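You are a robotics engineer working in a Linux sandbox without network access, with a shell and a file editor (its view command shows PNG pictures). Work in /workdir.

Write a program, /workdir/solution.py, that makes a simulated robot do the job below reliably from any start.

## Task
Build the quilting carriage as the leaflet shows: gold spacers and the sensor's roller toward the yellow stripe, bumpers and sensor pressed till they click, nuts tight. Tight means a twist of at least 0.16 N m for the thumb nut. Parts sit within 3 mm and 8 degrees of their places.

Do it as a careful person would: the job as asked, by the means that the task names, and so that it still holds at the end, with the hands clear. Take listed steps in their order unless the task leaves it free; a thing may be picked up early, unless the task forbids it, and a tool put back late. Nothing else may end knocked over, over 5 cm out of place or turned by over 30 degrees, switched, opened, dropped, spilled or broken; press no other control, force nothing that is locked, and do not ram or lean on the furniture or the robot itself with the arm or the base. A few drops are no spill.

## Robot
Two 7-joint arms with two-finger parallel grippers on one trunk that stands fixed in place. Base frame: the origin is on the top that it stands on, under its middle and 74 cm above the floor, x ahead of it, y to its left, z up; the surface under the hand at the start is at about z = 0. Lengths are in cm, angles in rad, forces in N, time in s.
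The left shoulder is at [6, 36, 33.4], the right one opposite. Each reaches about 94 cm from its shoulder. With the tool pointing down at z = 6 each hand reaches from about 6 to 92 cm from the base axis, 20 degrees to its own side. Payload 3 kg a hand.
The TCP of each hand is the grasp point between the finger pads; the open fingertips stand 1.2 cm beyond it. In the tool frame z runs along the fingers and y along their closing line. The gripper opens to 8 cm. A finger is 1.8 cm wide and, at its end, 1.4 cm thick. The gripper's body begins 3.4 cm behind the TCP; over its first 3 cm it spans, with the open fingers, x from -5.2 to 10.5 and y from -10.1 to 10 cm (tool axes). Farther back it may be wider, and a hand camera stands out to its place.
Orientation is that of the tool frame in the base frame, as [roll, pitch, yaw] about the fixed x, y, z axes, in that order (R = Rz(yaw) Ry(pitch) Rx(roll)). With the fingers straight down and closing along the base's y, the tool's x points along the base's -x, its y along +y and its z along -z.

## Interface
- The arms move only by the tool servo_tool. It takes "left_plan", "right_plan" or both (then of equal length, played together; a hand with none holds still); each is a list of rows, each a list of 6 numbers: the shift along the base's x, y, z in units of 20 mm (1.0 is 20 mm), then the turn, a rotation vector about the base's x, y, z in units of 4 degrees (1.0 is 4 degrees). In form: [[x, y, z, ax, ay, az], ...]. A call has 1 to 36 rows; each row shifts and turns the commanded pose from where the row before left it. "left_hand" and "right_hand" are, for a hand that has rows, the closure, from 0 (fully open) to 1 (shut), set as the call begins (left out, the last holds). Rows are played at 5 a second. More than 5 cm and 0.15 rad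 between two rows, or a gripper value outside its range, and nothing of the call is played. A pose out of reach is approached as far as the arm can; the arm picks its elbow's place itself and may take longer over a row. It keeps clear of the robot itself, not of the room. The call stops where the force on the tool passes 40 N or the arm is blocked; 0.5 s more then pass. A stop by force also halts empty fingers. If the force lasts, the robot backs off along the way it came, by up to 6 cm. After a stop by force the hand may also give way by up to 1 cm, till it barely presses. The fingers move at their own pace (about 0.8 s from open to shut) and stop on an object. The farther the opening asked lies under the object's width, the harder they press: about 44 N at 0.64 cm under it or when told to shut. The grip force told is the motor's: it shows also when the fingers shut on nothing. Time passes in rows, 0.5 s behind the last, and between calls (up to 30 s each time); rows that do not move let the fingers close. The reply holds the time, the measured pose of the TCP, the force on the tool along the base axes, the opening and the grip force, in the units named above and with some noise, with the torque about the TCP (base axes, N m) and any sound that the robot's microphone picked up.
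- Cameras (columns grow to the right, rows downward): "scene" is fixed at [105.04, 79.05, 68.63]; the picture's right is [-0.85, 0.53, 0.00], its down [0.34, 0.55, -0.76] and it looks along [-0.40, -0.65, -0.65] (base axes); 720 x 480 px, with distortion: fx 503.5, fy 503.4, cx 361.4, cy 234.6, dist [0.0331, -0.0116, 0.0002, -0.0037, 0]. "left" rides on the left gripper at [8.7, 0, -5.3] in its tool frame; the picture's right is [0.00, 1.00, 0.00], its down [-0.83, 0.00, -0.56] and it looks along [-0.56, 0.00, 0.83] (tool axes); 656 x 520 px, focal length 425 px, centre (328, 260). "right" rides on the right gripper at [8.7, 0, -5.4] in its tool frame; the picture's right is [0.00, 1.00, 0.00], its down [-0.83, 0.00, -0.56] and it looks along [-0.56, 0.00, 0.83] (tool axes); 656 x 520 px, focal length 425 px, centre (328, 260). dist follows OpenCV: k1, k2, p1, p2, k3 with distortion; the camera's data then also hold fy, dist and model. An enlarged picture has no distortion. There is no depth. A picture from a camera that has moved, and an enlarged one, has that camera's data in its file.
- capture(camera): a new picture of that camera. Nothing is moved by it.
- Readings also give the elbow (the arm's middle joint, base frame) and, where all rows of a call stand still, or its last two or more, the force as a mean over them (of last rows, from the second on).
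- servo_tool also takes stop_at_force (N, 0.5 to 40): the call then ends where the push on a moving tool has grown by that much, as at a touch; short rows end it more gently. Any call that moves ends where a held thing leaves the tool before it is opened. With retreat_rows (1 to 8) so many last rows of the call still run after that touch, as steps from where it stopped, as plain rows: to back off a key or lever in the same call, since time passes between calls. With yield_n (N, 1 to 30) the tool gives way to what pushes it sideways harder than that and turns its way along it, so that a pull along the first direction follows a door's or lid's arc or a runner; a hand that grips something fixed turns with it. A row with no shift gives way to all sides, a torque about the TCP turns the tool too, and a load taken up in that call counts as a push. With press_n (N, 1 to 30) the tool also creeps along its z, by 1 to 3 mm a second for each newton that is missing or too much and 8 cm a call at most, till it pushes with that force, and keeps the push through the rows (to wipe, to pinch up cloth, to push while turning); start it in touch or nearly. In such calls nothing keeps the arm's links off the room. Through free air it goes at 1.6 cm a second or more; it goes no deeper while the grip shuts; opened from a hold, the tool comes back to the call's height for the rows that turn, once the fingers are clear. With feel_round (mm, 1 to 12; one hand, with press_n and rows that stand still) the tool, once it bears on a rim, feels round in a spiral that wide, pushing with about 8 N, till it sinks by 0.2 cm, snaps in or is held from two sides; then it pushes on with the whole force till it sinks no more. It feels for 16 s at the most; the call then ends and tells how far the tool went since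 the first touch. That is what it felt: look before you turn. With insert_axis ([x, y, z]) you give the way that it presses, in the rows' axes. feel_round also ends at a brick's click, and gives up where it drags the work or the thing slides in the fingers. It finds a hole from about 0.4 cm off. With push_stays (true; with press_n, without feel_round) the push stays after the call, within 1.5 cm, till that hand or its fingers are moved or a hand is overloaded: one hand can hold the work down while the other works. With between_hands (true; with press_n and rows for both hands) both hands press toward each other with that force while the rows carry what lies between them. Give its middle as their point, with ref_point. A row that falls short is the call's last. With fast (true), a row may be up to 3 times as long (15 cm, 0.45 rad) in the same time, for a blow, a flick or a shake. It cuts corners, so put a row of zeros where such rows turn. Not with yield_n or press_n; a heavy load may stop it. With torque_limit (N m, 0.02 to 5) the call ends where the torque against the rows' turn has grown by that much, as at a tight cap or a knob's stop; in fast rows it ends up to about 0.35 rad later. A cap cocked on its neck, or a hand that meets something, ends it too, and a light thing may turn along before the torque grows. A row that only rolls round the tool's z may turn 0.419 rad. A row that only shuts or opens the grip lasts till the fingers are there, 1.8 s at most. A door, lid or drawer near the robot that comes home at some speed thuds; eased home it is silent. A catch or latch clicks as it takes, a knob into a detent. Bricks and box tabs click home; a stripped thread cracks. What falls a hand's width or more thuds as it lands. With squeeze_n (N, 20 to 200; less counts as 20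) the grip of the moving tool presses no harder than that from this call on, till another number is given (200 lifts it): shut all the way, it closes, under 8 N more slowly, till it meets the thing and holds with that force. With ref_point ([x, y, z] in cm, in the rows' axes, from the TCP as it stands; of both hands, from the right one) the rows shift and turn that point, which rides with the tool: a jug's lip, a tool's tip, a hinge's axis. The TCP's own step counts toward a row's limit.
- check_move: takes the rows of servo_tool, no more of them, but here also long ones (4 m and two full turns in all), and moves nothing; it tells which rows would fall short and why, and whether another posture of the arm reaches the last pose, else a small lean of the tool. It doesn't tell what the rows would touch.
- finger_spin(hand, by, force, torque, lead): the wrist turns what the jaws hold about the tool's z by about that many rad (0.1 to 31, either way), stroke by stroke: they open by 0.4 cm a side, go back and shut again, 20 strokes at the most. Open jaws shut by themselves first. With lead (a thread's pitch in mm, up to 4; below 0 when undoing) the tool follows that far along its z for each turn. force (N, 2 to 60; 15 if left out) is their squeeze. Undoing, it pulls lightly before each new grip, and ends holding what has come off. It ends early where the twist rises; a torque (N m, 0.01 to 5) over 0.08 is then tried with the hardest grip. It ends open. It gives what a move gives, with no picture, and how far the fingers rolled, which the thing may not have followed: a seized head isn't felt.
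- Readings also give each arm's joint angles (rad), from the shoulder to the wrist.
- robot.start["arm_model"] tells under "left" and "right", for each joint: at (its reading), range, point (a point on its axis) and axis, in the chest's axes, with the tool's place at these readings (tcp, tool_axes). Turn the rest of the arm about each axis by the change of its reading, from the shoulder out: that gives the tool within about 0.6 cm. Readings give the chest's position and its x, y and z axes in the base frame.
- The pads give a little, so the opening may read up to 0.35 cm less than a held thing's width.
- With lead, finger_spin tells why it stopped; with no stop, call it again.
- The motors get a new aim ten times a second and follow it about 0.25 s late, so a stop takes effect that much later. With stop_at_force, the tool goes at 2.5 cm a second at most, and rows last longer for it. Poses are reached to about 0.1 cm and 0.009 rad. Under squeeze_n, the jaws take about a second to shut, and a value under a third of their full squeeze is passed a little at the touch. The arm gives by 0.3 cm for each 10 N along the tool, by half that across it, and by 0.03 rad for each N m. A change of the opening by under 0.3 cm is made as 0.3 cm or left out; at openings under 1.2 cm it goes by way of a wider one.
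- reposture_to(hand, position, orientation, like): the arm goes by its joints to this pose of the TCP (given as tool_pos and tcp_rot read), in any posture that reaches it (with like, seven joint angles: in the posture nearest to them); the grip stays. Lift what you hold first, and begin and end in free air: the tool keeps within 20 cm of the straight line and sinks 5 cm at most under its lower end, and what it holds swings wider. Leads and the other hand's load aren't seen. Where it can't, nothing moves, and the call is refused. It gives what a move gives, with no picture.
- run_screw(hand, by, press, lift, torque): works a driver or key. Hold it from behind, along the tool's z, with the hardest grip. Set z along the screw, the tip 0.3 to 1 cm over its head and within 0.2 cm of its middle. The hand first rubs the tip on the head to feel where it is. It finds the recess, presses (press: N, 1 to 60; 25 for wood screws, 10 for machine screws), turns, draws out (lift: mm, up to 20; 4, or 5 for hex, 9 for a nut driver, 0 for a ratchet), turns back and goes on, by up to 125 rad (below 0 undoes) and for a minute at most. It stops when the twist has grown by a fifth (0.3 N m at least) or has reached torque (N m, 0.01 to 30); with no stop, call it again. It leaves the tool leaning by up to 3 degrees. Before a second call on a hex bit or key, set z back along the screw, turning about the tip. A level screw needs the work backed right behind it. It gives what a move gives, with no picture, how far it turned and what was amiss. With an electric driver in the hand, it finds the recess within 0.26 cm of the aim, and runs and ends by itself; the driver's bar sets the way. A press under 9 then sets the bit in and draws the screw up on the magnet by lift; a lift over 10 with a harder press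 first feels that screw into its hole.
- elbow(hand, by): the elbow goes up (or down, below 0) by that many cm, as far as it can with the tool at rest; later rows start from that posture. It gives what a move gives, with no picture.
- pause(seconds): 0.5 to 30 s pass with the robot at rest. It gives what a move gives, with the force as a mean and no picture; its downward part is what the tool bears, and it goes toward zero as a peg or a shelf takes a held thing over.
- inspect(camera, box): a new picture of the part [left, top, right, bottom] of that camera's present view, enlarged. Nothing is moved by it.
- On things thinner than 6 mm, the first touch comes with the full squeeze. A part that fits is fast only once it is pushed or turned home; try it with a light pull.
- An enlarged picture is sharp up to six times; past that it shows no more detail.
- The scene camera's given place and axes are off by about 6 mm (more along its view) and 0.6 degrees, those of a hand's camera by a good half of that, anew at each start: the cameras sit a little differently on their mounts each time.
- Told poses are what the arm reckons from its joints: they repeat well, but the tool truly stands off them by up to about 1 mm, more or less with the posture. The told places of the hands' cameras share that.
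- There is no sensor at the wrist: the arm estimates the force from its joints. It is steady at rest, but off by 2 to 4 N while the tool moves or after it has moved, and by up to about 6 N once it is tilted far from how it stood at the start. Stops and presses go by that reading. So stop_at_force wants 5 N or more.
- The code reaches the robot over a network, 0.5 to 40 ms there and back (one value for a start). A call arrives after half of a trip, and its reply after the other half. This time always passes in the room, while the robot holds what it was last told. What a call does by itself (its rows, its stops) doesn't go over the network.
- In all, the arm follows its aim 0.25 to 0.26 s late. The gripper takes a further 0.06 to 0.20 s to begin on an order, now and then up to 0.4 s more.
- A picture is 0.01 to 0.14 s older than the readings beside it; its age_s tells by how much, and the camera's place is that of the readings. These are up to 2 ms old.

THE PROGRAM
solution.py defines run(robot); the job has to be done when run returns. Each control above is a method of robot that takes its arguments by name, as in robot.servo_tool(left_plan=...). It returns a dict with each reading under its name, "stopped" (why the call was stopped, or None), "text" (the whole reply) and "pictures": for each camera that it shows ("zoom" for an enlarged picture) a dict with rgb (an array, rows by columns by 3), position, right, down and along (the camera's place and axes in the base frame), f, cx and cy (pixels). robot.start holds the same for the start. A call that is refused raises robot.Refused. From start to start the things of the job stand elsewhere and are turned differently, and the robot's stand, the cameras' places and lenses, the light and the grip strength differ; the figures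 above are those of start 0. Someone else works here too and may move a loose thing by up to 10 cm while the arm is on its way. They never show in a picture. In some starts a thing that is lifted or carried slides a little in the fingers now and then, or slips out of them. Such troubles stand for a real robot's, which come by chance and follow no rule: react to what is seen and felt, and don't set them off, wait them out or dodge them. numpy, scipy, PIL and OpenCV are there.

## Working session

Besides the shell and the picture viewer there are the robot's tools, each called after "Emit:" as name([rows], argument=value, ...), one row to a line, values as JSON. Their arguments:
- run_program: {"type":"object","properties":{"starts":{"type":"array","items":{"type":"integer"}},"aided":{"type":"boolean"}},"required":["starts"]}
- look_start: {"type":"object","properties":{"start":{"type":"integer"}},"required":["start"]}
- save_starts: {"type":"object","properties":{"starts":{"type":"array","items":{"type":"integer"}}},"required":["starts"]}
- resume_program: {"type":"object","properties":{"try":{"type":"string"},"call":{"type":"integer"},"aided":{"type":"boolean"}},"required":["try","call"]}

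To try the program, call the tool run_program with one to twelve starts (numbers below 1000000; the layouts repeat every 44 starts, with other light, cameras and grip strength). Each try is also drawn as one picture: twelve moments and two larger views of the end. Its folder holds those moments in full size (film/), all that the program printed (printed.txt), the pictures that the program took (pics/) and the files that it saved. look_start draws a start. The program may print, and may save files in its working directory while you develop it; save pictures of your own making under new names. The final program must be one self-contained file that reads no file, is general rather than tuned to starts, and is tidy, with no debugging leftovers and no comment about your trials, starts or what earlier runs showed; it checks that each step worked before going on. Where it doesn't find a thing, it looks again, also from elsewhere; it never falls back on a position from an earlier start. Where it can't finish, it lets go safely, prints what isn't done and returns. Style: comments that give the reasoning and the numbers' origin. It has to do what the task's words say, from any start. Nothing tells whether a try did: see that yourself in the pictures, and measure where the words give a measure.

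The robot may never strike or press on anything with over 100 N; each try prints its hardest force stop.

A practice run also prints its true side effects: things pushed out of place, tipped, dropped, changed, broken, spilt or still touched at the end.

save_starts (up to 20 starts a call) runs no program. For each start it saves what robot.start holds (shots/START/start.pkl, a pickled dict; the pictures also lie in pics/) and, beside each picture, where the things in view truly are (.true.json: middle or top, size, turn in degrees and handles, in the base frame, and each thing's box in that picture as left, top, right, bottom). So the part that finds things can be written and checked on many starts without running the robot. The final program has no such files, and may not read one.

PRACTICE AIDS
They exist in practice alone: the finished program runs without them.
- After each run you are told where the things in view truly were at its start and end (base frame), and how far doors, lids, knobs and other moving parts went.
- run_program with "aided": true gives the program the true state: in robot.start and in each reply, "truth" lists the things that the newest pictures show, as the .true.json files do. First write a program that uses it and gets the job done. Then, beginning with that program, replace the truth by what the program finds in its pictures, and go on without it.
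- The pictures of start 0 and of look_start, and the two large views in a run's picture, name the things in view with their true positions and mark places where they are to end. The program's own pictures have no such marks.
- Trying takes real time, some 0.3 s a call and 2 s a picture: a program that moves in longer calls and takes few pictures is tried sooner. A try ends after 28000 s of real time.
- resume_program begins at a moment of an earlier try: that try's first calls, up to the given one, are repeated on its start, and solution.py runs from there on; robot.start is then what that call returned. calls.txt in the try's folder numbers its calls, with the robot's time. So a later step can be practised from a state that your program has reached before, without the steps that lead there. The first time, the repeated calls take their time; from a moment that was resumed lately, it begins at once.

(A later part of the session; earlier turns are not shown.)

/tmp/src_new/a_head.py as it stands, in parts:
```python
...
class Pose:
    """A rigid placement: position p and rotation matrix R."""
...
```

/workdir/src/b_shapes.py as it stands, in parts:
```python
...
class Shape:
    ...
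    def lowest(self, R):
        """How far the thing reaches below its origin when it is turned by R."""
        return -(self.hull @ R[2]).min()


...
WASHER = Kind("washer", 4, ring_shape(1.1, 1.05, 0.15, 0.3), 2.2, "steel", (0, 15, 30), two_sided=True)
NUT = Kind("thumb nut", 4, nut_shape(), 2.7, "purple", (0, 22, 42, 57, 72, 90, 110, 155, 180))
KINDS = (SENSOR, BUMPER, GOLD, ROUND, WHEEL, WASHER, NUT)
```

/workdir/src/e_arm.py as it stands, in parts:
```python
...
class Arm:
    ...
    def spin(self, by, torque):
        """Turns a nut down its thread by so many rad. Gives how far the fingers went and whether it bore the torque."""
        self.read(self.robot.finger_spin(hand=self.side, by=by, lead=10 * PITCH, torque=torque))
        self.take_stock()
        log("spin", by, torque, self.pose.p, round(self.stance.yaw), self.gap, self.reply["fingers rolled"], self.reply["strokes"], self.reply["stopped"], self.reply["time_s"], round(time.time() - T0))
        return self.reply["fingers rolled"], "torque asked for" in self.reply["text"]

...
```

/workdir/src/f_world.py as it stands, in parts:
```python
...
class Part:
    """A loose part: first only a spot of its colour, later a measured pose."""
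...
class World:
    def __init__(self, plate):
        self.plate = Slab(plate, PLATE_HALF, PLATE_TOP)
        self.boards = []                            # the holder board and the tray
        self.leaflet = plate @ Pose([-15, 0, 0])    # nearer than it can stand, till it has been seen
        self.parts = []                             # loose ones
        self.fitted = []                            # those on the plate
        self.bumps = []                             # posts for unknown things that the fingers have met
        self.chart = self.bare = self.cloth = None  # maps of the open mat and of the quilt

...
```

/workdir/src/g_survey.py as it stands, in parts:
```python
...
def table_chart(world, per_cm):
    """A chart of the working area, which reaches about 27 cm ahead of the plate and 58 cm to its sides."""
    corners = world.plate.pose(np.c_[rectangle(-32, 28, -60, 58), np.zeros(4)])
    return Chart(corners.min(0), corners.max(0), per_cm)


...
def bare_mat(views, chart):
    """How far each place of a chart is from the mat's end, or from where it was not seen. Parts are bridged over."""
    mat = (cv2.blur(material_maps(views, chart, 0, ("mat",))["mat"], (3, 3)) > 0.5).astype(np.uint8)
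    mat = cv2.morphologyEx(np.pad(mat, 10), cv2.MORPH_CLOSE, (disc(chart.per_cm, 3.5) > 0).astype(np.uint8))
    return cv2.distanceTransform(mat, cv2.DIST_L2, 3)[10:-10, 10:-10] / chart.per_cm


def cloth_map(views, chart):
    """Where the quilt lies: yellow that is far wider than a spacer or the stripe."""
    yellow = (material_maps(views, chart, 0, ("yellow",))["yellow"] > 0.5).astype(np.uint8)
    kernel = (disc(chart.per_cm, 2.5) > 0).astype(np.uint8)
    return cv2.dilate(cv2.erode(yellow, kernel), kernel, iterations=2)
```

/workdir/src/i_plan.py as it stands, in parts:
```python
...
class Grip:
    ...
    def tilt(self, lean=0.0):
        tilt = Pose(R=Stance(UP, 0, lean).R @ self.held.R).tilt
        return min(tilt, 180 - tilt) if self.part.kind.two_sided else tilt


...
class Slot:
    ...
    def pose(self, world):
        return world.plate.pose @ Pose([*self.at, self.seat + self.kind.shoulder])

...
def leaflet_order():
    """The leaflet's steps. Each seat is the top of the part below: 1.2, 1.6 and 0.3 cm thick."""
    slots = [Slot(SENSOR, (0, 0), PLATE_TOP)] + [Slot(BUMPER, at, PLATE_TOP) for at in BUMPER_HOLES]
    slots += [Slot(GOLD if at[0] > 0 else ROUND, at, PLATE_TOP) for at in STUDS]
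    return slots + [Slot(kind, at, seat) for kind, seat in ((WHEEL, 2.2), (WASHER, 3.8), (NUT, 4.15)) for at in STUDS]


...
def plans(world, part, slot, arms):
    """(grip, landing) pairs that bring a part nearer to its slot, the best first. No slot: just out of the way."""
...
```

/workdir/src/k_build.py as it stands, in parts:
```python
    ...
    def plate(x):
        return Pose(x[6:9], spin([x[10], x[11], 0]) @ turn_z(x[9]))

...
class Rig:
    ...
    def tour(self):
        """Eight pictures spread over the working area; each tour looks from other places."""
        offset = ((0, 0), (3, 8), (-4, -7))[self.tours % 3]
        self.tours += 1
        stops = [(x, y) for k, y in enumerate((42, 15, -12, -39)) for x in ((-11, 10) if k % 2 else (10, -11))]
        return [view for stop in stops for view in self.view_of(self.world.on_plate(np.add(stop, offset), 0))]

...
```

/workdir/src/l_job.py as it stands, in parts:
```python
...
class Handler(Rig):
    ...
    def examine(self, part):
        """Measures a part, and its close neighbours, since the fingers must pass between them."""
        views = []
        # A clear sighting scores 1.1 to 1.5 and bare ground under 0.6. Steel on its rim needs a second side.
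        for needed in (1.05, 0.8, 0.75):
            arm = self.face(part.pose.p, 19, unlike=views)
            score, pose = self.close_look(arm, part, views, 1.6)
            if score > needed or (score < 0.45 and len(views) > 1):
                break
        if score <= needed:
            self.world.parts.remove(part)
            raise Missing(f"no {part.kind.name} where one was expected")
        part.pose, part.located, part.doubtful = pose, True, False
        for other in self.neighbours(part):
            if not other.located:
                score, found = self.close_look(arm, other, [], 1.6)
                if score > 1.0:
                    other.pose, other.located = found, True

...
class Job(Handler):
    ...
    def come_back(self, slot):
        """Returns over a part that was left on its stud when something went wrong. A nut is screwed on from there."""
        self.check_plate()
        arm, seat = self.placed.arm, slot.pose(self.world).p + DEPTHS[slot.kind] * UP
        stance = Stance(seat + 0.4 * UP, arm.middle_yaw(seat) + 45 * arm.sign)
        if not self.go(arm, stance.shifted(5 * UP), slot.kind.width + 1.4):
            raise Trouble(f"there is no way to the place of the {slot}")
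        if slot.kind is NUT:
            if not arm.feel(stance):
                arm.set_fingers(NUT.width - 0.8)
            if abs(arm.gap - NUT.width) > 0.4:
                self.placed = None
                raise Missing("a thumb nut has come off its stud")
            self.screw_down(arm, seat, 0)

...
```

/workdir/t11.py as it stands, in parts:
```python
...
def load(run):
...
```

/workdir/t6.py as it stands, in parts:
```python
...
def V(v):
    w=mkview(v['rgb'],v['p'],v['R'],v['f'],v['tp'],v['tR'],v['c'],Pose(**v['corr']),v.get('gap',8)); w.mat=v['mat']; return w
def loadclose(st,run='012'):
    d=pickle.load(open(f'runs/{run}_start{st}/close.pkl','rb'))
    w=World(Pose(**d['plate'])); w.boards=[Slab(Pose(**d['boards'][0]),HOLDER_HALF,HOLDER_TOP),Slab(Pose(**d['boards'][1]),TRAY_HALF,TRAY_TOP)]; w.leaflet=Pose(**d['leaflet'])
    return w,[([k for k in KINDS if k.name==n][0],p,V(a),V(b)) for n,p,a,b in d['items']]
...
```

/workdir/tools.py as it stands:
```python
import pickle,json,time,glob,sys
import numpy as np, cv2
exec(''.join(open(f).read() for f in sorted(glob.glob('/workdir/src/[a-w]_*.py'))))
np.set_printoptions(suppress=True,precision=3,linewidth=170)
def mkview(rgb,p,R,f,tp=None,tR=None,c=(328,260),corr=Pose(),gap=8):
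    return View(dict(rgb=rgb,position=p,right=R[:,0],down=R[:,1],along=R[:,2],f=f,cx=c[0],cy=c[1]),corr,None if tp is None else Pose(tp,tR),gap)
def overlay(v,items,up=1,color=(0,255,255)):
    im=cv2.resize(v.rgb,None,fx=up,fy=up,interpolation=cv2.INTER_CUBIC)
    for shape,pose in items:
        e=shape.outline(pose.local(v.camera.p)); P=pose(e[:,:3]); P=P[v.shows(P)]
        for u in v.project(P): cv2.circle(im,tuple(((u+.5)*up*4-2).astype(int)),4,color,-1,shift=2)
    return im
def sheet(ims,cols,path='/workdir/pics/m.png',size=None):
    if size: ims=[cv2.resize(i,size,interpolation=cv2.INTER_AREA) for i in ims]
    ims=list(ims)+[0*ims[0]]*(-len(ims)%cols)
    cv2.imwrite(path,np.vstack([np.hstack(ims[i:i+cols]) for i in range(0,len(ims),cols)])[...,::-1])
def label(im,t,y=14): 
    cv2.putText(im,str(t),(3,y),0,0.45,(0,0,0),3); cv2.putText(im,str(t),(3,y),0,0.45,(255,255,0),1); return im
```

```bash
cd /workdir && for s in 26 27 28 29 30 31; do echo "#### $s"; grep -h "^=====\|^DROP\|^TRUTH\|^TROUBLE\|^LOST\|^VERIFY\|^axis" runs/029_start$s/log.txt | sed -n '/===== washer/,$p' | sed '/===== thumb/,$d' | grep -v "^=====\|INJECTED\|^axis\|^DROP" | sed 's/ on the plate//; s/TROUBLE/T/; s/ where one was expected//; s/(\[-\?5.5, -\?7.5, 4.0\], 0),\? \?//g' | cut -c1-110 | uniq -c | sed 's/^ *1 //'; done; ls runs/029_start23 | head -8; ls runs/029_start23/pics | wc -l; ls runs/029_start23/pics | tail -4
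```

```text
#### 26
TRUTH [([5.6, 7.4, 4.0], 0)]
VERIFY washer at (5.5, 7.5) 0.81 [ 0.04 -0.02 -0.  ] 0.5 0
TRUTH [([5.7, 7.5, 4.0], 0), ([5.7, -7.5, 4.0], 0)]
VERIFY washer at (5.5, -7.5) 0.85 [ 0.01 -0.03 -0.  ] 0.2 0
TRUTH [([5.6, 7.5, 4.0], 0), ([5.7, -7.5, 4.0], 0), ([-11.1, 5.4, 0.2], 0)]
VERIFY washer at (-5.5, 7.5) 0.8 [ 0.04  0.06 -0.  ] 0.5 0
TRUTH [([5.6, 7.6, 4.0], 0), ([5.6, -7.4, 4.0], 0), ([-5.4, 7.5, 4.0], 0), ([-2.9, 3.6, 1.2], 0)]
VERIFY washer at (-5.5, -7.5) 0.8 [ 0.08  0.04 -0.  ] 0.5 0
#### 27
TRUTH [([4.4, 8.9, 4.0], 0)]
VERIFY washer at (5.5, 7.5) 0.95 [-1.14  1.6  -0.  ] 0.5 0
TRUTH [([4.3, 9.0, 4.0], 0), ([4.9, 3.0, 2.0], 90)]
VERIFY washer at (5.5, -7.5) 0.83 [ 0.01  0.04 -0.  ] 0.1 0
T a part slipped out of the fingers
VERIFY washer at (-5.5, 7.5) 0.38 [ 0.02 -0.03  0.  ] 0.2 0
T the washer at (-5.5, 7.5) does not sit right
TRUTH [([4.3, 9.0, 4.0], 0), ([4.9, 3.0, 2.0], 90), ([-1.5, 10.1, 1.2], 0)]
VERIFY washer at (-5.5, 7.5) 0.76 [-0.05  0.05  0.  ] 0.2 0
T no washer
TRUTH [([-5.4, -7.5, 4.8], 35), ([4.9, 3.0, 2.0], 90), ([-5.6, 7.4, 4.0], 0)]
VERIFY washer at (-5.5, -7.5) 0.37 [ 0.54 -0.18 -0.  ] 0.0 0
T the washer at (-5.5, -7.5) does not sit right
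T no washer
T no hand camera gets a view of the place
      2 T no washer
LOST washer at (-5.5, -7.5)
#### 28
TRUTH [([12.3, -0.7, 0.2], 0)]
VERIFY washer at (5.5, 7.5) 0.35 [-0.01 -0.02 -0.  ] 0.0 0
T the washer at (5.5, 7.5) does not sit right
VERIFY washer at (5.5, 7.5) 0.85 [ 0.01  0.02 -0.  ] 0.5 0
TRUTH [([4.5, -6.4, 4.0], 0), ]
VERIFY washer at (5.5, -7.5) 0.78 [-1.05  1.11 -0.  ] 0.2 0
TRUTH [([4.5, -6.4, 4.0], 0), ([-9.6, 13.7, 0.2], 0)]
VERIFY washer at (-5.5, 7.5) 0.3 [ 0.06 -0.03  0.  ] 0.0 0
T the washer at (-5.5, 7.5) does not sit right
VERIFY washer at (-5.5, 7.5) 0.81 [-0.01  0.02 -0.  ] 0.2 0
TRUTH [([4.5, -6.4, 4.0], 0), ([5.6, 7.5, 4.0], 0), ([-9.9, -14.3, 0.2], 0), ([-5.4, 7.5, 4.0], 0)]
VERIFY washer at (-5.5, -7.5) 0.35 [ 0.07 -0.04 -0.  ] 0.1 0
T the washer at (-5.5, -7.5) does not sit right
VERIFY washer at (-5.5, -7.5) 0.88 [ 0.07 -0.03 -0.  ] 0.4 0
#### 29
TRUTH [([3.0, 9.0, 1.2], 180)]
VERIFY washer at (5.5, 7.5) 0.32 [ 0.02 -0.03  0.  ] 0.1 0
T the washer at (5.5, 7.5) does not sit right
T the fingers cannot get at a washer
VERIFY washer at (5.5, 7.5) 0.82 [ 0.01 -0.   -0.  ] 0.3 0
TRUTH [([3.0, 8.9, 1.2], 180), ([5.4, 7.4, 4.0], 0), ([-1.9, -7.5, 1.2], 0)]
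T a washer has been moved
VERIFY washer at (5.5, -7.5) 0.76 [ 0.06  0.08 -0.  ] 0.1 0
      2 T no washer
      3 T the fingers cannot get at a washer
T no washer
T the fingers cannot get at a washer
LOST washer at (-5.5, 7.5)
      5 T no washer
T the fingers cannot get at a washer
T no washer
LOST washer at (-5.5, -7.5)
#### 30
TRUTH [([-6.4, -2.7, 1.2], 0), ([1.4, 18.9, 2.2], 0), ([-4.2, 18.9, 2.2], 0)]
VERIFY washer at (5.5, 7.5) 0.84 [-0.05 -0.06 -0.  ] 0.1 0
TRUTH [([6.4, -6.3, 4.0], 0), ([-4.2, 18.9, 2.2], 0)]
VERIFY washer at (5.5, -7.5) 0.4 [0.05 0.02 0.  ] 0.0 0
T the washer at (5.5, -7.5) does not sit right
T no washer
VERIFY washer at (5.5, -7.5) 0.62 [ 0.06 -0.    0.  ] 0.1 0
TRUTH [([6.5, -6.3, 4.0], 0), ([5.6, -7.5, 4.2], 12), ([5.3, -11.2, 1.2], 0)]
T a washer has been moved
      5 T no washer
LOST washer at (-5.5, 7.5)
TRUTH [([-4.4, -2.2, 1.2], 0), ([5.4, -7.7, 4.8], 61), ([5.3, -11.2, 1.2], 0)]
VERIFY washer at (-5.5, -7.5) 0.93 [ 0.02  0.02 -0.  ] 0.5 0
#### 31
TRUTH [([2.2, 11.2, 2.0], 90)]
VERIFY washer at (5.5, 7.5) 0.89 [-0.02  0.01 -0.  ] 0.1 0
TRUTH [([5.6, 7.6, 4.0], 0), ([2.1, 11.2, 2.0], 90), ([3.1, 3.0, 1.2], 0)]
VERIFY washer at (5.5, -7.5) 0.84 [ 0.14  0.02 -0.  ] 0.1 0
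TRUTH [([5.6, 7.6, 4.0], 0), ([2.2, 11.2, 2.0], 90), ([-10.1, 6.2, 0.2], 0)]
VERIFY washer at (-5.5, 7.5) 0.36 [-0.01 -0.   -0.  ] 0.1 0
T the washer at (-5.5, 7.5) does not sit right
VERIFY washer at (-5.5, 7.5) 0.85 [ 0.01  0.02 -0.  ] 0.5 0
      7 T no washer
LOST washer at (-5.5, -7.5)
calls.txt
film
film.png
log.txt
pics
printed.txt
solution.py
v001_look.jpg
464
982_left.json
982_left.png
985_left.json
985_left.png
```

```bash
cd /workdir && cat mont.py; grep -v "^   [lr] " runs/029_start29/log.txt | sed -n '/===== washer at (-5.5, 7.5)/,$p' | head -50 | cut -c1-210; cat runs/029_start29/pics/$(ls runs/029_start29/pics | tail -2 | head -1) | head -c 900
```

```text
import sys,glob
from PIL import Image,ImageDraw
def mont(fs,out,cols=4,scale=1.0,crop=None):
    ims=[Image.open(f).convert('RGB') for f in fs]
    if crop: ims=[i.crop(crop) for i in ims]
    w,h=[int(x*scale) for x in ims[0].size]
    M=Image.new('RGB',(cols*w,-(-len(ims)//cols)*h))
    for i,im in enumerate(ims):
        im=im.resize((w,h),Image.LANCZOS); ImageDraw.Draw(im).text((2,2),fs[i].split('/')[-1][:-4],fill='yellow')
        M.paste(im,((i%cols)*w,(i//cols)*h))
    M.save(out)
if __name__=='__main__':
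    mont(sys.argv[3:],'pics/m.png',int(sys.argv[1]),float(sys.argv[2]))
===== washer at (-5.5, 7.5) on the plate 1034.1 1189
top [55.58 12.68  1.85] 0.87 [58.29 12.72  3.49] 40
    [v084]
top [61.18 20.1   3.  ] 0.38 [60.8  18.71  4.45] 30
    [v085]
top [60.97  5.1   3.  ] 0.42 [59.64  5.01  1.65] 30
    [v086]
top [50.19 20.26  3.  ] 0.54 [50.81 20.63  1.36] 12
    [v087]
top [49.97  5.26  3.  ] 0.89 [53.63  5.43  1.15] 0
    [v088]
look washer 0.78 [58.25 12.74  3.42] 35 1
    [v089]
look washer 0.74 [58.3  12.62  3.16] 18 2
    [v090]
look washer 0.62 [58.24 12.62  3.18] 19 3
    [v091]
TROUBLE no washer where one was expected
plate 0.83 [55.62 12.78  0.01] -0.69
UNWIND left 0.03413704738352408 [-0.574, -0.469, -0.012, 2.527, -0.007, 1.084, -0.23] 1073.5
leaflet 1.69 [35.89 10.45  0.  ] -6.7
gap [75.31 62.05  1.  ] 20 84
gap [ 27.89 -19.55   1.  ] 15 53
gap [78.34 17.84  1.  ] 12 38
gap [78.02 -3.29  1.  ] 10 26
gap [28.78 38.82  1.  ] 7 10
survey [('wash', 0.79, [54.0, 5.0]), ('wash', 0.59, [58.0, 22.0]), ('wash', 0.37, [77.0, 41.0]), ('wash', 0.37, [77.0, 43.0]), ('thum', 0.92, [49.0, 54.0]), ('thum', 0.89, [62.0, 51.0]), ('thum', 0.85, [59.0, 4
===== washer at (-5.5, 7.5) on the plate 1135.7 1303
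top [55.62 12.78  1.85] 0.84 [58.28 12.69  3.49] 40
    [v092]
top [61.21 20.22  3.  ] 0.42 [60.92 21.61  3.95] 0
    [v093]
top [61.02  5.22  3.  ] 0.43 [59.87  5.88  1.64] 29
    [v094]
top [50.21 20.35  3.  ] 0.47 [50.15 20.25  4.47] 31
    [v095]
top [50.02  5.35  3.  ] 0.98 [53.62  5.42  1.15] 0
    [v096]
look washer 0.82 [58.3  12.59  3.23] 24 1
    [v097]
look washer 0.73 [58.35 12.75  3.16] 17 2
    [v098]
look washer 0.66 [58.3  12.63  3.25] 23 3
    [v099]
TROUBLE no washer where one was expected
plate 0.8 [55.6  12.77  0.  ] -0.68
leaflet 1.91 [35.9  10.44  0.  ] -6.7
gap [ 28.36 -20.81   1.  ] 19 37
gap [ 76.41 -40.63   1.  ] 7 15
survey [('wash', 0.81, [54.0, 5.0]), ('wash', 0.72, [58.0, 22.0]), ('wash', 0.38, [48.0, 16.0]), ('wash', 0.35, [46.0, -8.0]), ('thum', 0.94, [49.0, 54.0]), ('thum', 0.86, [61.0, 51.0]), ('thum', 0.85, [59.0, 4
{"position": [46.65, 57.49, 33.08], "right": [0.8645, -0.5025, -0.0058], "down": [-0.4904, -0.8462, 0.2085], "along": [-0.1098, -0.1774, -0.978], "f": 424.7, "cx": 328.0, "cy": 260.0, "age_s": 0.105}
```

```bash
cd /workdir && grep -v "^   [lr] " runs/029_start29/log.txt | sed -n '/===== washer at (-5.5, 7.5)/,$p' | sed -n 50,130p | grep -v "^top\|^gap\|^leaflet\|^survey" | tr '\n' ';' | sed 's/;    \[/ [/g' | tr ';' '\n' | cut -c1-150; python3 mont.py 4 0.5 runs/029_start29/v08[4-9]*.jpg runs/029_start29/v09[01]*.jpg
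```

```text
===== washer at (-5.5, 7.5) on the plate 1211.9 1394 [v100] [v101] [v102] [v103] [v104]
look washer 1.08 [53.63  5.42  1.15] 0 1 [v105]
look washer 1.09 [53.61  5.42  1.15] 0 1 [v106]
look washer 1.09 [53.62  5.42  1.15] 0 1 [v107]
TROUBLE the fingers cannot get at a washer
===== washer at (-5.5, 7.5) on the plate 1250.1 1451 [v108] [v109] [v110] [v111] [v112]
look washer 1.15 [58.74 21.69  1.15] 0 1 [v113]
TROUBLE the fingers cannot get at a washer
===== washer at (-5.5, 7.5) on the plate 1274.7 1492 [v114] [v115] [v116] [v117] [v118]
look washer 1.1 [58.75 21.68  1.15] 0 1 [v119]
TROUBLE the fingers cannot get at a washer
===== washer at (-5.5, 7.5) on the plate 1299.5 1532 [v120] [v121] [v122] [v123] [v124]
look washer 0.8 [58.28 12.78  3.35] 30 1 [v125]
ELBOW left 0.4641537392651145 [0.106, 0.463, 0.38, 1.937, -0.326, 0.946, -0.372]
look washer 0.74 [58.36 12.71  3.15] 18 2 [v126]
look washer 0.65 [58.26 12.59  3.16] 18 3 [v127]
TROUBLE no washer where one was expected
plate 0.82 [55.62 12.79  0.02] -0.73
===== washer at (-5.5, 7.5) on the plate 1377.8 1626 [v128] [v129] [v130] [v131]
```

View /workdir/pics/m.png

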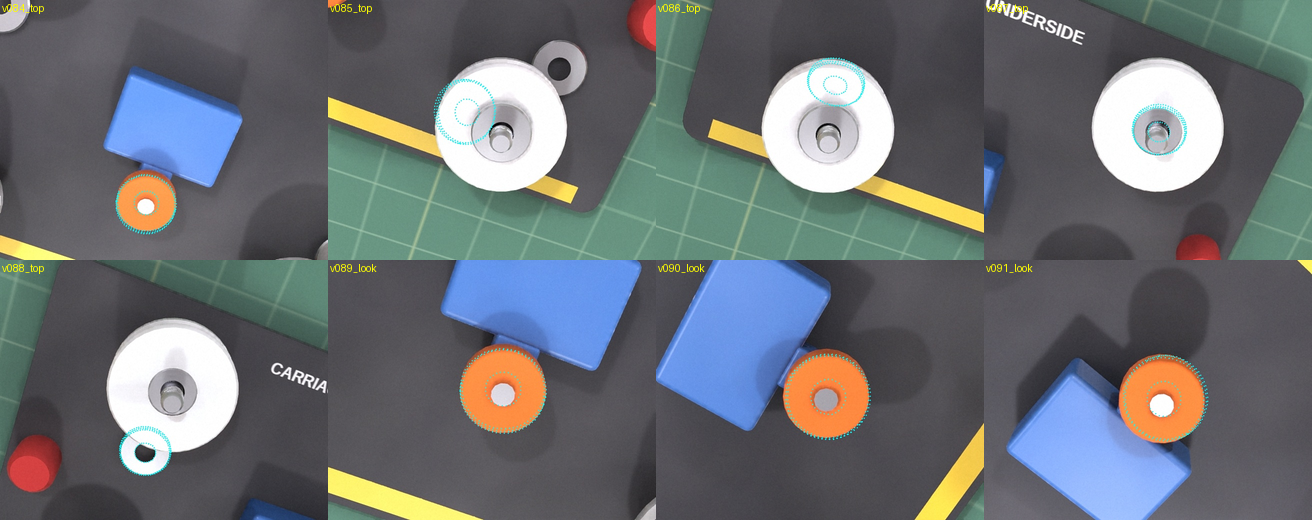

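```bash
cd /workdir && cat t7.py; cat t11.py; ls shots | head -50 | tr '\n' ' '
```

```text
from t6 import *
import tools; tools.log=lambda *a:None
class FakeRobot:
    class Refused(Exception): pass
    def __init__(s,st): s.start=pickle.load(open(f'shots/{st}/start.pkl','rb'))
for st in sys.argv[1:]:
    w,items=loadclose(st); d=pickle.load(open(f'runs/012_start{st}/tour.pkl','rb')); T=[V(v) for v in d['views']]
    w.chart=table_chart(w,2); w.bare=bare_mat(T,w.chart); w.cloth=cloth_map(T,w.chart)
    P=find_parts(T,w)
    arms=[Arm(FakeRobot(st),s) for s in ('left','right')]
    w.parts=[Part(k,locate([a],k,p,w)[1],located=True) for k,p,a,b in items]
    for part in w.parts:
        if part.level and part.kind in (NUT,WASHER,SENSOR) and 0: continue
        slot=[s for s in leaflet_order() if s.kind is part.kind][0]; t=time.time()
        g,l=next(plans(w,part,slot,arms),(None,None))
        print(st,part.kind.name[:6],part.pose.p.round(1),round(part.pose.tilt),'->',g and (g.arm.side,round(g.stance.yaw),g.stance.lean,round(float(g.opening),1),round(float(g.room),2),round(float(g.held.p[2]),2)),l and (l.stance.p.round(1),round(l.stance.yaw),l.stance.lean,round(g.tilt(l.stance.lean)),l.hole is not None),f'{time.time()-t:.1f}s')
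from tools import *
import re,os
def log(*a): pass
def load(run):
    d='/workdir/runs/'+run; L=open(d+'/log.txt').read().split('\n')
    cal=[np.array(re.findall(r'-?\d+\.\d*',l.split(']')[0]),float) for l in L if l.startswith('calib')]
    cal={'right':cal[0],'left':cal[1]}
    js=sorted(glob.glob(d+'/pics/*.json'),key=lambda f:int(os.path.basename(f).split('_')[0]))
    def view(f,side,mat=None,gap=8):
        p=json.load(open(f)); p['rgb']=cv2.imread(f[:-4]+'png')[...,::-1]
        p['position']=np.array(p['position'])-cal[side][8]*UP
        v=View(p,Pose(cal[side][:3]),None,gap,mat)
        mount=Pose(CAMERA_AT,np.array([[0,1,0],[-.827,0,-.562],[-.562,0,.827]]).T)
        return View(p,Pose(cal[side][:3]),v.told@mount.inverse(),gap,mat)
    zs=[f for f in js if 'zoom' in f]; first=js.index(zs[0])
    wide=[(f,'left' if 'left' in f else 'right') for f in js[3:first]]
    tour=[view(f,s) for f,s in wide[-8:]]
    mats={s:np.median([view(f,s).mat for f,t in wide if t==s][:5],0) for s in cal}
    x=cal['left']; w=World(Pose([x[6],x[7],0],turn_z(x[9])))
    w.boards=[find_board(tour,w,HOLDER,HOLDER_HALF,HOLDER_TOP,1),find_board(tour,w,TRAY,TRAY_HALF,TRAY_TOP,-1)]
    looks=[]; side='left'; gap=8
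    for i,l in enumerate(L):
        if re.match(r'   [lr] \d',l): side='left' if l[3]=='l' else 'right'; gap=float(l.split('gap')[1].split()[0])
        m=re.match(r'look (.*?) (-?\d\.\d+) \[(.*)\] (\d+) (\d)',l)
        if m:
            n=int(L[i+1].strip()[2:-1])
            looks.append(dict(n=n,kind=[k for k in KINDS if k.name==m[1]][0],score=float(m[2]),p=np.array(m[3].split(),float),tilt=int(m[4]),views=int(m[5]),view=lambda n=n,side=side,gap=gap:view(zs[n-1],side,mats[side],gap)))
    return w,looks
if __name__=='__main__':
    ims=[]
    for arg in sys.argv[1:]:
        run,*ns=arg.split(','); w,looks=load(run)
        for l in looks:
            if (ns and str(l['n']) not in ns): continue
            v=l['view'](); near=v.on_level((328,260),min(l['p'][2],2.3))
            t=time.time(); s,p=locate([v],l['kind'],near,w,1.6)
            bad=np.linalg.norm(p.p-l['p'])>0.3 or abs(p.tilt-l['tilt'])>8 or s<l['score']-0.12
            if ns or bad:
                print(run,l['n'],l['kind'].name,'was',l['score'],l['p'],l['tilt'],l['views'],'now',round(s,2),p.p.round(2),round(p.tilt),round(time.time()-t,1),flush=True)
                ims.append(label(overlay(v,[(l['kind'].shape,p)]),f"{run} {l['n']} {s:.2f}"))
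    sheet(ims[:20],4,size=(328,260))
0 1 10 11 12 13 14 15 16 17 18 19 2 20 21 22 23 24 25 26 27 28 29 3 30 31 32 33 34 35 36 37 38 39 4 40 41 42 43 44 45 5 6 7 8 9 
```

```bash
cd /workdir && cat tools.py | head -30; cat > t14.py <<'E'
from t6 import *
import tools; tools.log=lambda *a:None
class FakeRobot:
    class Refused(Exception): pass
    def __init__(s,st): s.start=pickle.load(open(f'shots/{st}/start.pkl','rb'))
def world(st,upto):
    w,items=loadclose(st); d=pickle.load(open(f'runs/012_start{st}/tour.pkl','rb')); T=[V(v) for v in d['views']]
    w.chart=table_chart(w,2); w.bare=bare_mat(T,w.chart); w.cloth=cloth_map(T,w.chart)
    w.parts=[]; order=leaflet_order()
    w.fitted=[Part(s.kind,s.pose(w),located=True) for s in order[:upto]]
    return w,[Arm(FakeRobot(st),s) for s in ('left','right')],order[upto]
if __name__=='__main__':
    st=sys.argv[1]; upto=int(sys.argv[2]); tilt=float(sys.argv[3])
    w,arms,slot=world(st,upto); kind=slot.kind; R=spin([0,np.radians(tilt),0])
    for xy in eval(sys.argv[4]):
        z=(xy[2] if len(xy)>2 else 1.0)+kind.shape.lowest(R)
        part=Part(kind,w.plate.pose@Pose([xy[0],xy[1],z],R),located=True); w.parts=[part]; t=time.time()
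        g,l=next(plans(w,part,slot,arms),(None,None))
        print(xy,'->',g and (g.arm.side,round(g.stance.yaw),g.stance.lean,round(float(g.opening),1),round(float(g.room),2),g.held.p.round(2),g.rough),l and (l.stance.p.round(1),l.stance.lean,round(g.tilt(l.stance.lean))),f'{time.time()-t:.1f}s')
E
python3 t14.py 0 14 0 "[(-1.9,-7.5),(3,9),(5.3,-10.6),(5.3,-11.2),(0.2,0.2,2.7),(7,6.9,3.8),(3.1,3),(-2.7,10.5)]"
```

```text
import pickle,json,time,glob,sys
import numpy as np, cv2
exec(''.join(open(f).read() for f in sorted(glob.glob('/workdir/src/[a-w]_*.py'))))
np.set_printoptions(suppress=True,precision=3,linewidth=170)
def mkview(rgb,p,R,f,tp=None,tR=None,c=(328,260),corr=Pose(),gap=8):
    return View(dict(rgb=rgb,position=p,right=R[:,0],down=R[:,1],along=R[:,2],f=f,cx=c[0],cy=c[1]),corr,None if tp is None else Pose(tp,tR),gap)
def overlay(v,items,up=1,color=(0,255,255)):
    im=cv2.resize(v.rgb,None,fx=up,fy=up,interpolation=cv2.INTER_CUBIC)
    for shape,pose in items:
        e=shape.outline(pose.local(v.camera.p)); P=pose(e[:,:3]); P=P[v.shows(P)]
        for u in v.project(P): cv2.circle(im,tuple(((u+.5)*up*4-2).astype(int)),4,color,-1,shift=2)
    return im
def sheet(ims,cols,path='/workdir/pics/m.png',size=None):
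    if size: ims=[cv2.resize(i,size,interpolation=cv2.INTER_AREA) for i in ims]
    ims=list(ims)+[0*ims[0]]*(-len(ims)%cols)
    cv2.imwrite(path,np.vstack([np.hstack(ims[i:i+cols]) for i in range(0,len(ims),cols)])[...,::-1])
def label(im,t,y=14): 
    cv2.putText(im,str(t),(3,y),0,0.45,(0,0,0),3); cv2.putText(im,str(t),(3,y),0,0.45,(255,255,0),1); return im
(-1.9, -7.5) -> ('left', 0, 0.0, 3.4, 0.23, array([0.  , 0.  , 1.35]), False) None 0.1s
(3, 9) -> ('left', -30, 0.0, 3.4, 0.14, array([-0.4 ,  0.  ,  1.35]), True) (array([55.6, -9.9,  2.4]), 0.0, 0) 1.6s
(5.3, -10.6) -> ('right', 90, 0.0, 3.4, 0.23, array([-0.4 ,  0.  ,  1.35]), True) (array([ 57.9, -10.5,   2.4]), 0.0, 0) 1.8s
(5.3, -11.2) -> ('left', -90, 0.0, 3.4, 0.23, array([0.  , 0.  , 1.35]), False) None 0.1s
(0.2, 0.2, 2.7) -> None None 1.9s
(7, 6.9, 3.8) -> ('left', -15, 0.0, 3.4, 0.13, array([ 0.4 , -0.  ,  1.35]), True) (array([ 58.3, -10.3,   2.4]), 0.0, 0) 1.4s
(3.1, 3) -> ('left', 45, 0.0, 3.4, 0.23, array([0.  , 0.  , 1.35]), False) None 0.1s
(-2.7, 10.5) -> ('left', 45, 0.0, 3.4, 0.23, array([0.  , 0.  , 1.35]), False) None 0.1s
```

```bash
cd /workdir && for s in 15 19 21 22 23 24 26 27 28 29 30 31; do echo "#### $s"; grep -h "^=====\|^DROP\|^TRUTH\|^TROUBLE\|^LOST\|^VERIFY\|^axis" runs/029_start$s/log.txt | sed -n '/===== thumb/,$p' | grep -v "^=====\|INJECTED\|^axis\|^DROP" | sed 's/ on the plate//; s/TROUBLE/T/; s/ where one was expected//; s/(\[-\?5.[3-7], -\?7.[3-7], 5.0\], 0),\? \?//g; s/thumb nut//; s/VERIFY.*) \(0\.[0-9]*\).*/ok \1/; s/the fingers cannot get at a/blocked/; s/has come off its stud/off/' | cut -c1-90 | uniq -c | sed 's/^ *1 //; s/^ *//' | tr '\n' '|'; echo; done
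```

```text
#### 15
TRUTH [([7.8, 2.2, 1.8], 180)]|T a  off|ok 0.92|TRUTH [([7.7, 2.3, 1.8], 180)]|ok 0.89|TRUTH [([-7.7, -11.5, 1.8], 0), ([7.8, 2.2, 1.8], 180)]|ok 0.91|3 T no |T blocked |T no |TRUTH [([-1.3, -7.4, 1.8], 0)]|T a  off|LOST  at (-5.5, -7.5)|
#### 19
TRUTH [([7.0, 2.5, 1.8], 180)]|T a  off|ok 0.84|T a  would not lie level|TRUTH []|T a  off|T a  would not lie level|ok 0.83|5 T no |T a  would not lie level|T blocked |LOST  at (-5.5, 7.5)|3 T blocked |2 T a  would not lie level|TRUTH [([-0.0, -9.0, 1.8], 0), ]|ok 0.89|
#### 21
TRUTH [([3.2, 3.8, 1.8], 180)]|T a  off|ok 0.81|TRUTH [([3.1, 3.8, 1.8], 180)]|ok 0.87|TRUTH [([-2.0, 9.5, 1.8], 180), ([3.1, 3.7, 1.8], 180)]|T a  off|T blocked |T no |2 T blocked |T no |LOST  at (-5.5, 7.5)|T blocked |2 T no |T blocked |2 T no |T blocked |LOST  at (-5.5, -7.5)|
#### 22
TRUTH [([11.5, 0.1, 1.3], 90)]|T a  off|ok 0.87|TRUTH [([3.2, -0.0, 4.5], 0)]|ok 0.89|TRUTH [([-5.5, 7.5, 5.7], 0), ([3.2, 0.0, 4.5], 0)]|ok 0.88|6 T no |T blocked |LOST  at (-5.5, -7.5)|
#### 23
TRUTH [([-6.5, 3.9, 1.8], 0)]|ok 0.78|TRUTH [([5.5, -7.4, 5.7], 0)]|ok 0.89|TRUTH []|ok 0.89|TRUTH [([5.8, 3.5, 2.3], 90), ]|ok 0.9|
#### 24
TRUTH [([1.4, 5.9, 1.8], 180)]|T a  off|T the fingers met something on the way down to a |ok 0.85|TRUTH [([-6.6, 0.6, 1.8], 180)]|T a  would not lie level|ok 0.85|5 T no |T blocked |T no |LOST  at (-5.5, 7.5)|T blocked |T no |TRUTH [([3.9, -13.9, 1.3], 66)]|ok 0.88|
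#### 26
TRUTH [([-1.5, 7.5, 1.8], 180)]|ok 0.84|TRUTH [([-1.5, 7.5, 1.8], 180)]|2 T a  would not lie level|ok 0.82|2 T no |T blocked |4 T no |LOST  at (-5.5, 7.5)|3 T no |2 T a  would not lie level|T blocked |TRUTH []|LOST  at (-5.5, -7.5)|
#### 27
TRUTH [([3.0, 4.2, 1.8], 180)]|T a  off|ok 0.87|T the fingers met something on the way down to a |TRUTH [([5.7, 15.9, 1.3], 90), ([3.1, 4.1, 1.8], 180)]|T the place for setting a part down is taken|ok 0.84|TRUTH [([1.7, -9.3, 1.8], 0), ([3.0, 4.3, 1.8], 180)]|ok 0.86|2 T no |T no washer|2 T no |2 T blocked |LOST  at (-5.5, -7.5)|
#### 28
TRUTH [([3.4, -2.8, 1.8], 0)]|ok 0.88|TRUTH []|ok 0.83|TRUTH [([-11.0, 7.3, 0.8], 180), ]|T a  off|ok 0.88|3 T no |T a  would not lie level|T no |2 T blocked |LOST  at (-5.5, -7.5)|
#### 29
TRUTH [([-3.2, 5.4, 2.3], 90)]|ok 0.73|TRUTH [([3.1, 17.5, 1.3], 90)]|ok 0.87|TRUTH [([-5.5, 7.4, 5.7], 0), ]|ok 0.89|4 T no |T blocked |2 T no |LOST  at (-5.5, -7.5)|
#### 30
TRUTH [([0.8, 8.9, 1.8], 180)]|T a  off|ok 0.85|T blocked |TRUTH [([-1.2, 6.8, 1.8], 0), ([0.8, 8.8, 1.8], 180)]|T a  did not come to rest on its stud|ok 0.88|T no |T blocked |T no |T blocked |3 T no |LOST  at (-5.5, 7.5)|2 T blocked |T a  would not lie level|4 T no |LOST  at (-5.5, -7.5)|
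#### 31
TRUTH [([5.2, -11.1, 1.8], 0)]|ok 0.87|TRUTH [([5.6, -9.5, 4.6], 0)]|ok 0.9|TRUTH [([3.3, -10.3, 2.3], 90)]|ok 0.89|T no |TRUTH [([6.4, 1.7, 1.8], 180)]|T no |T a  would not lie level|3 T blocked |LOST  at (-5.5, -7.5)|
```

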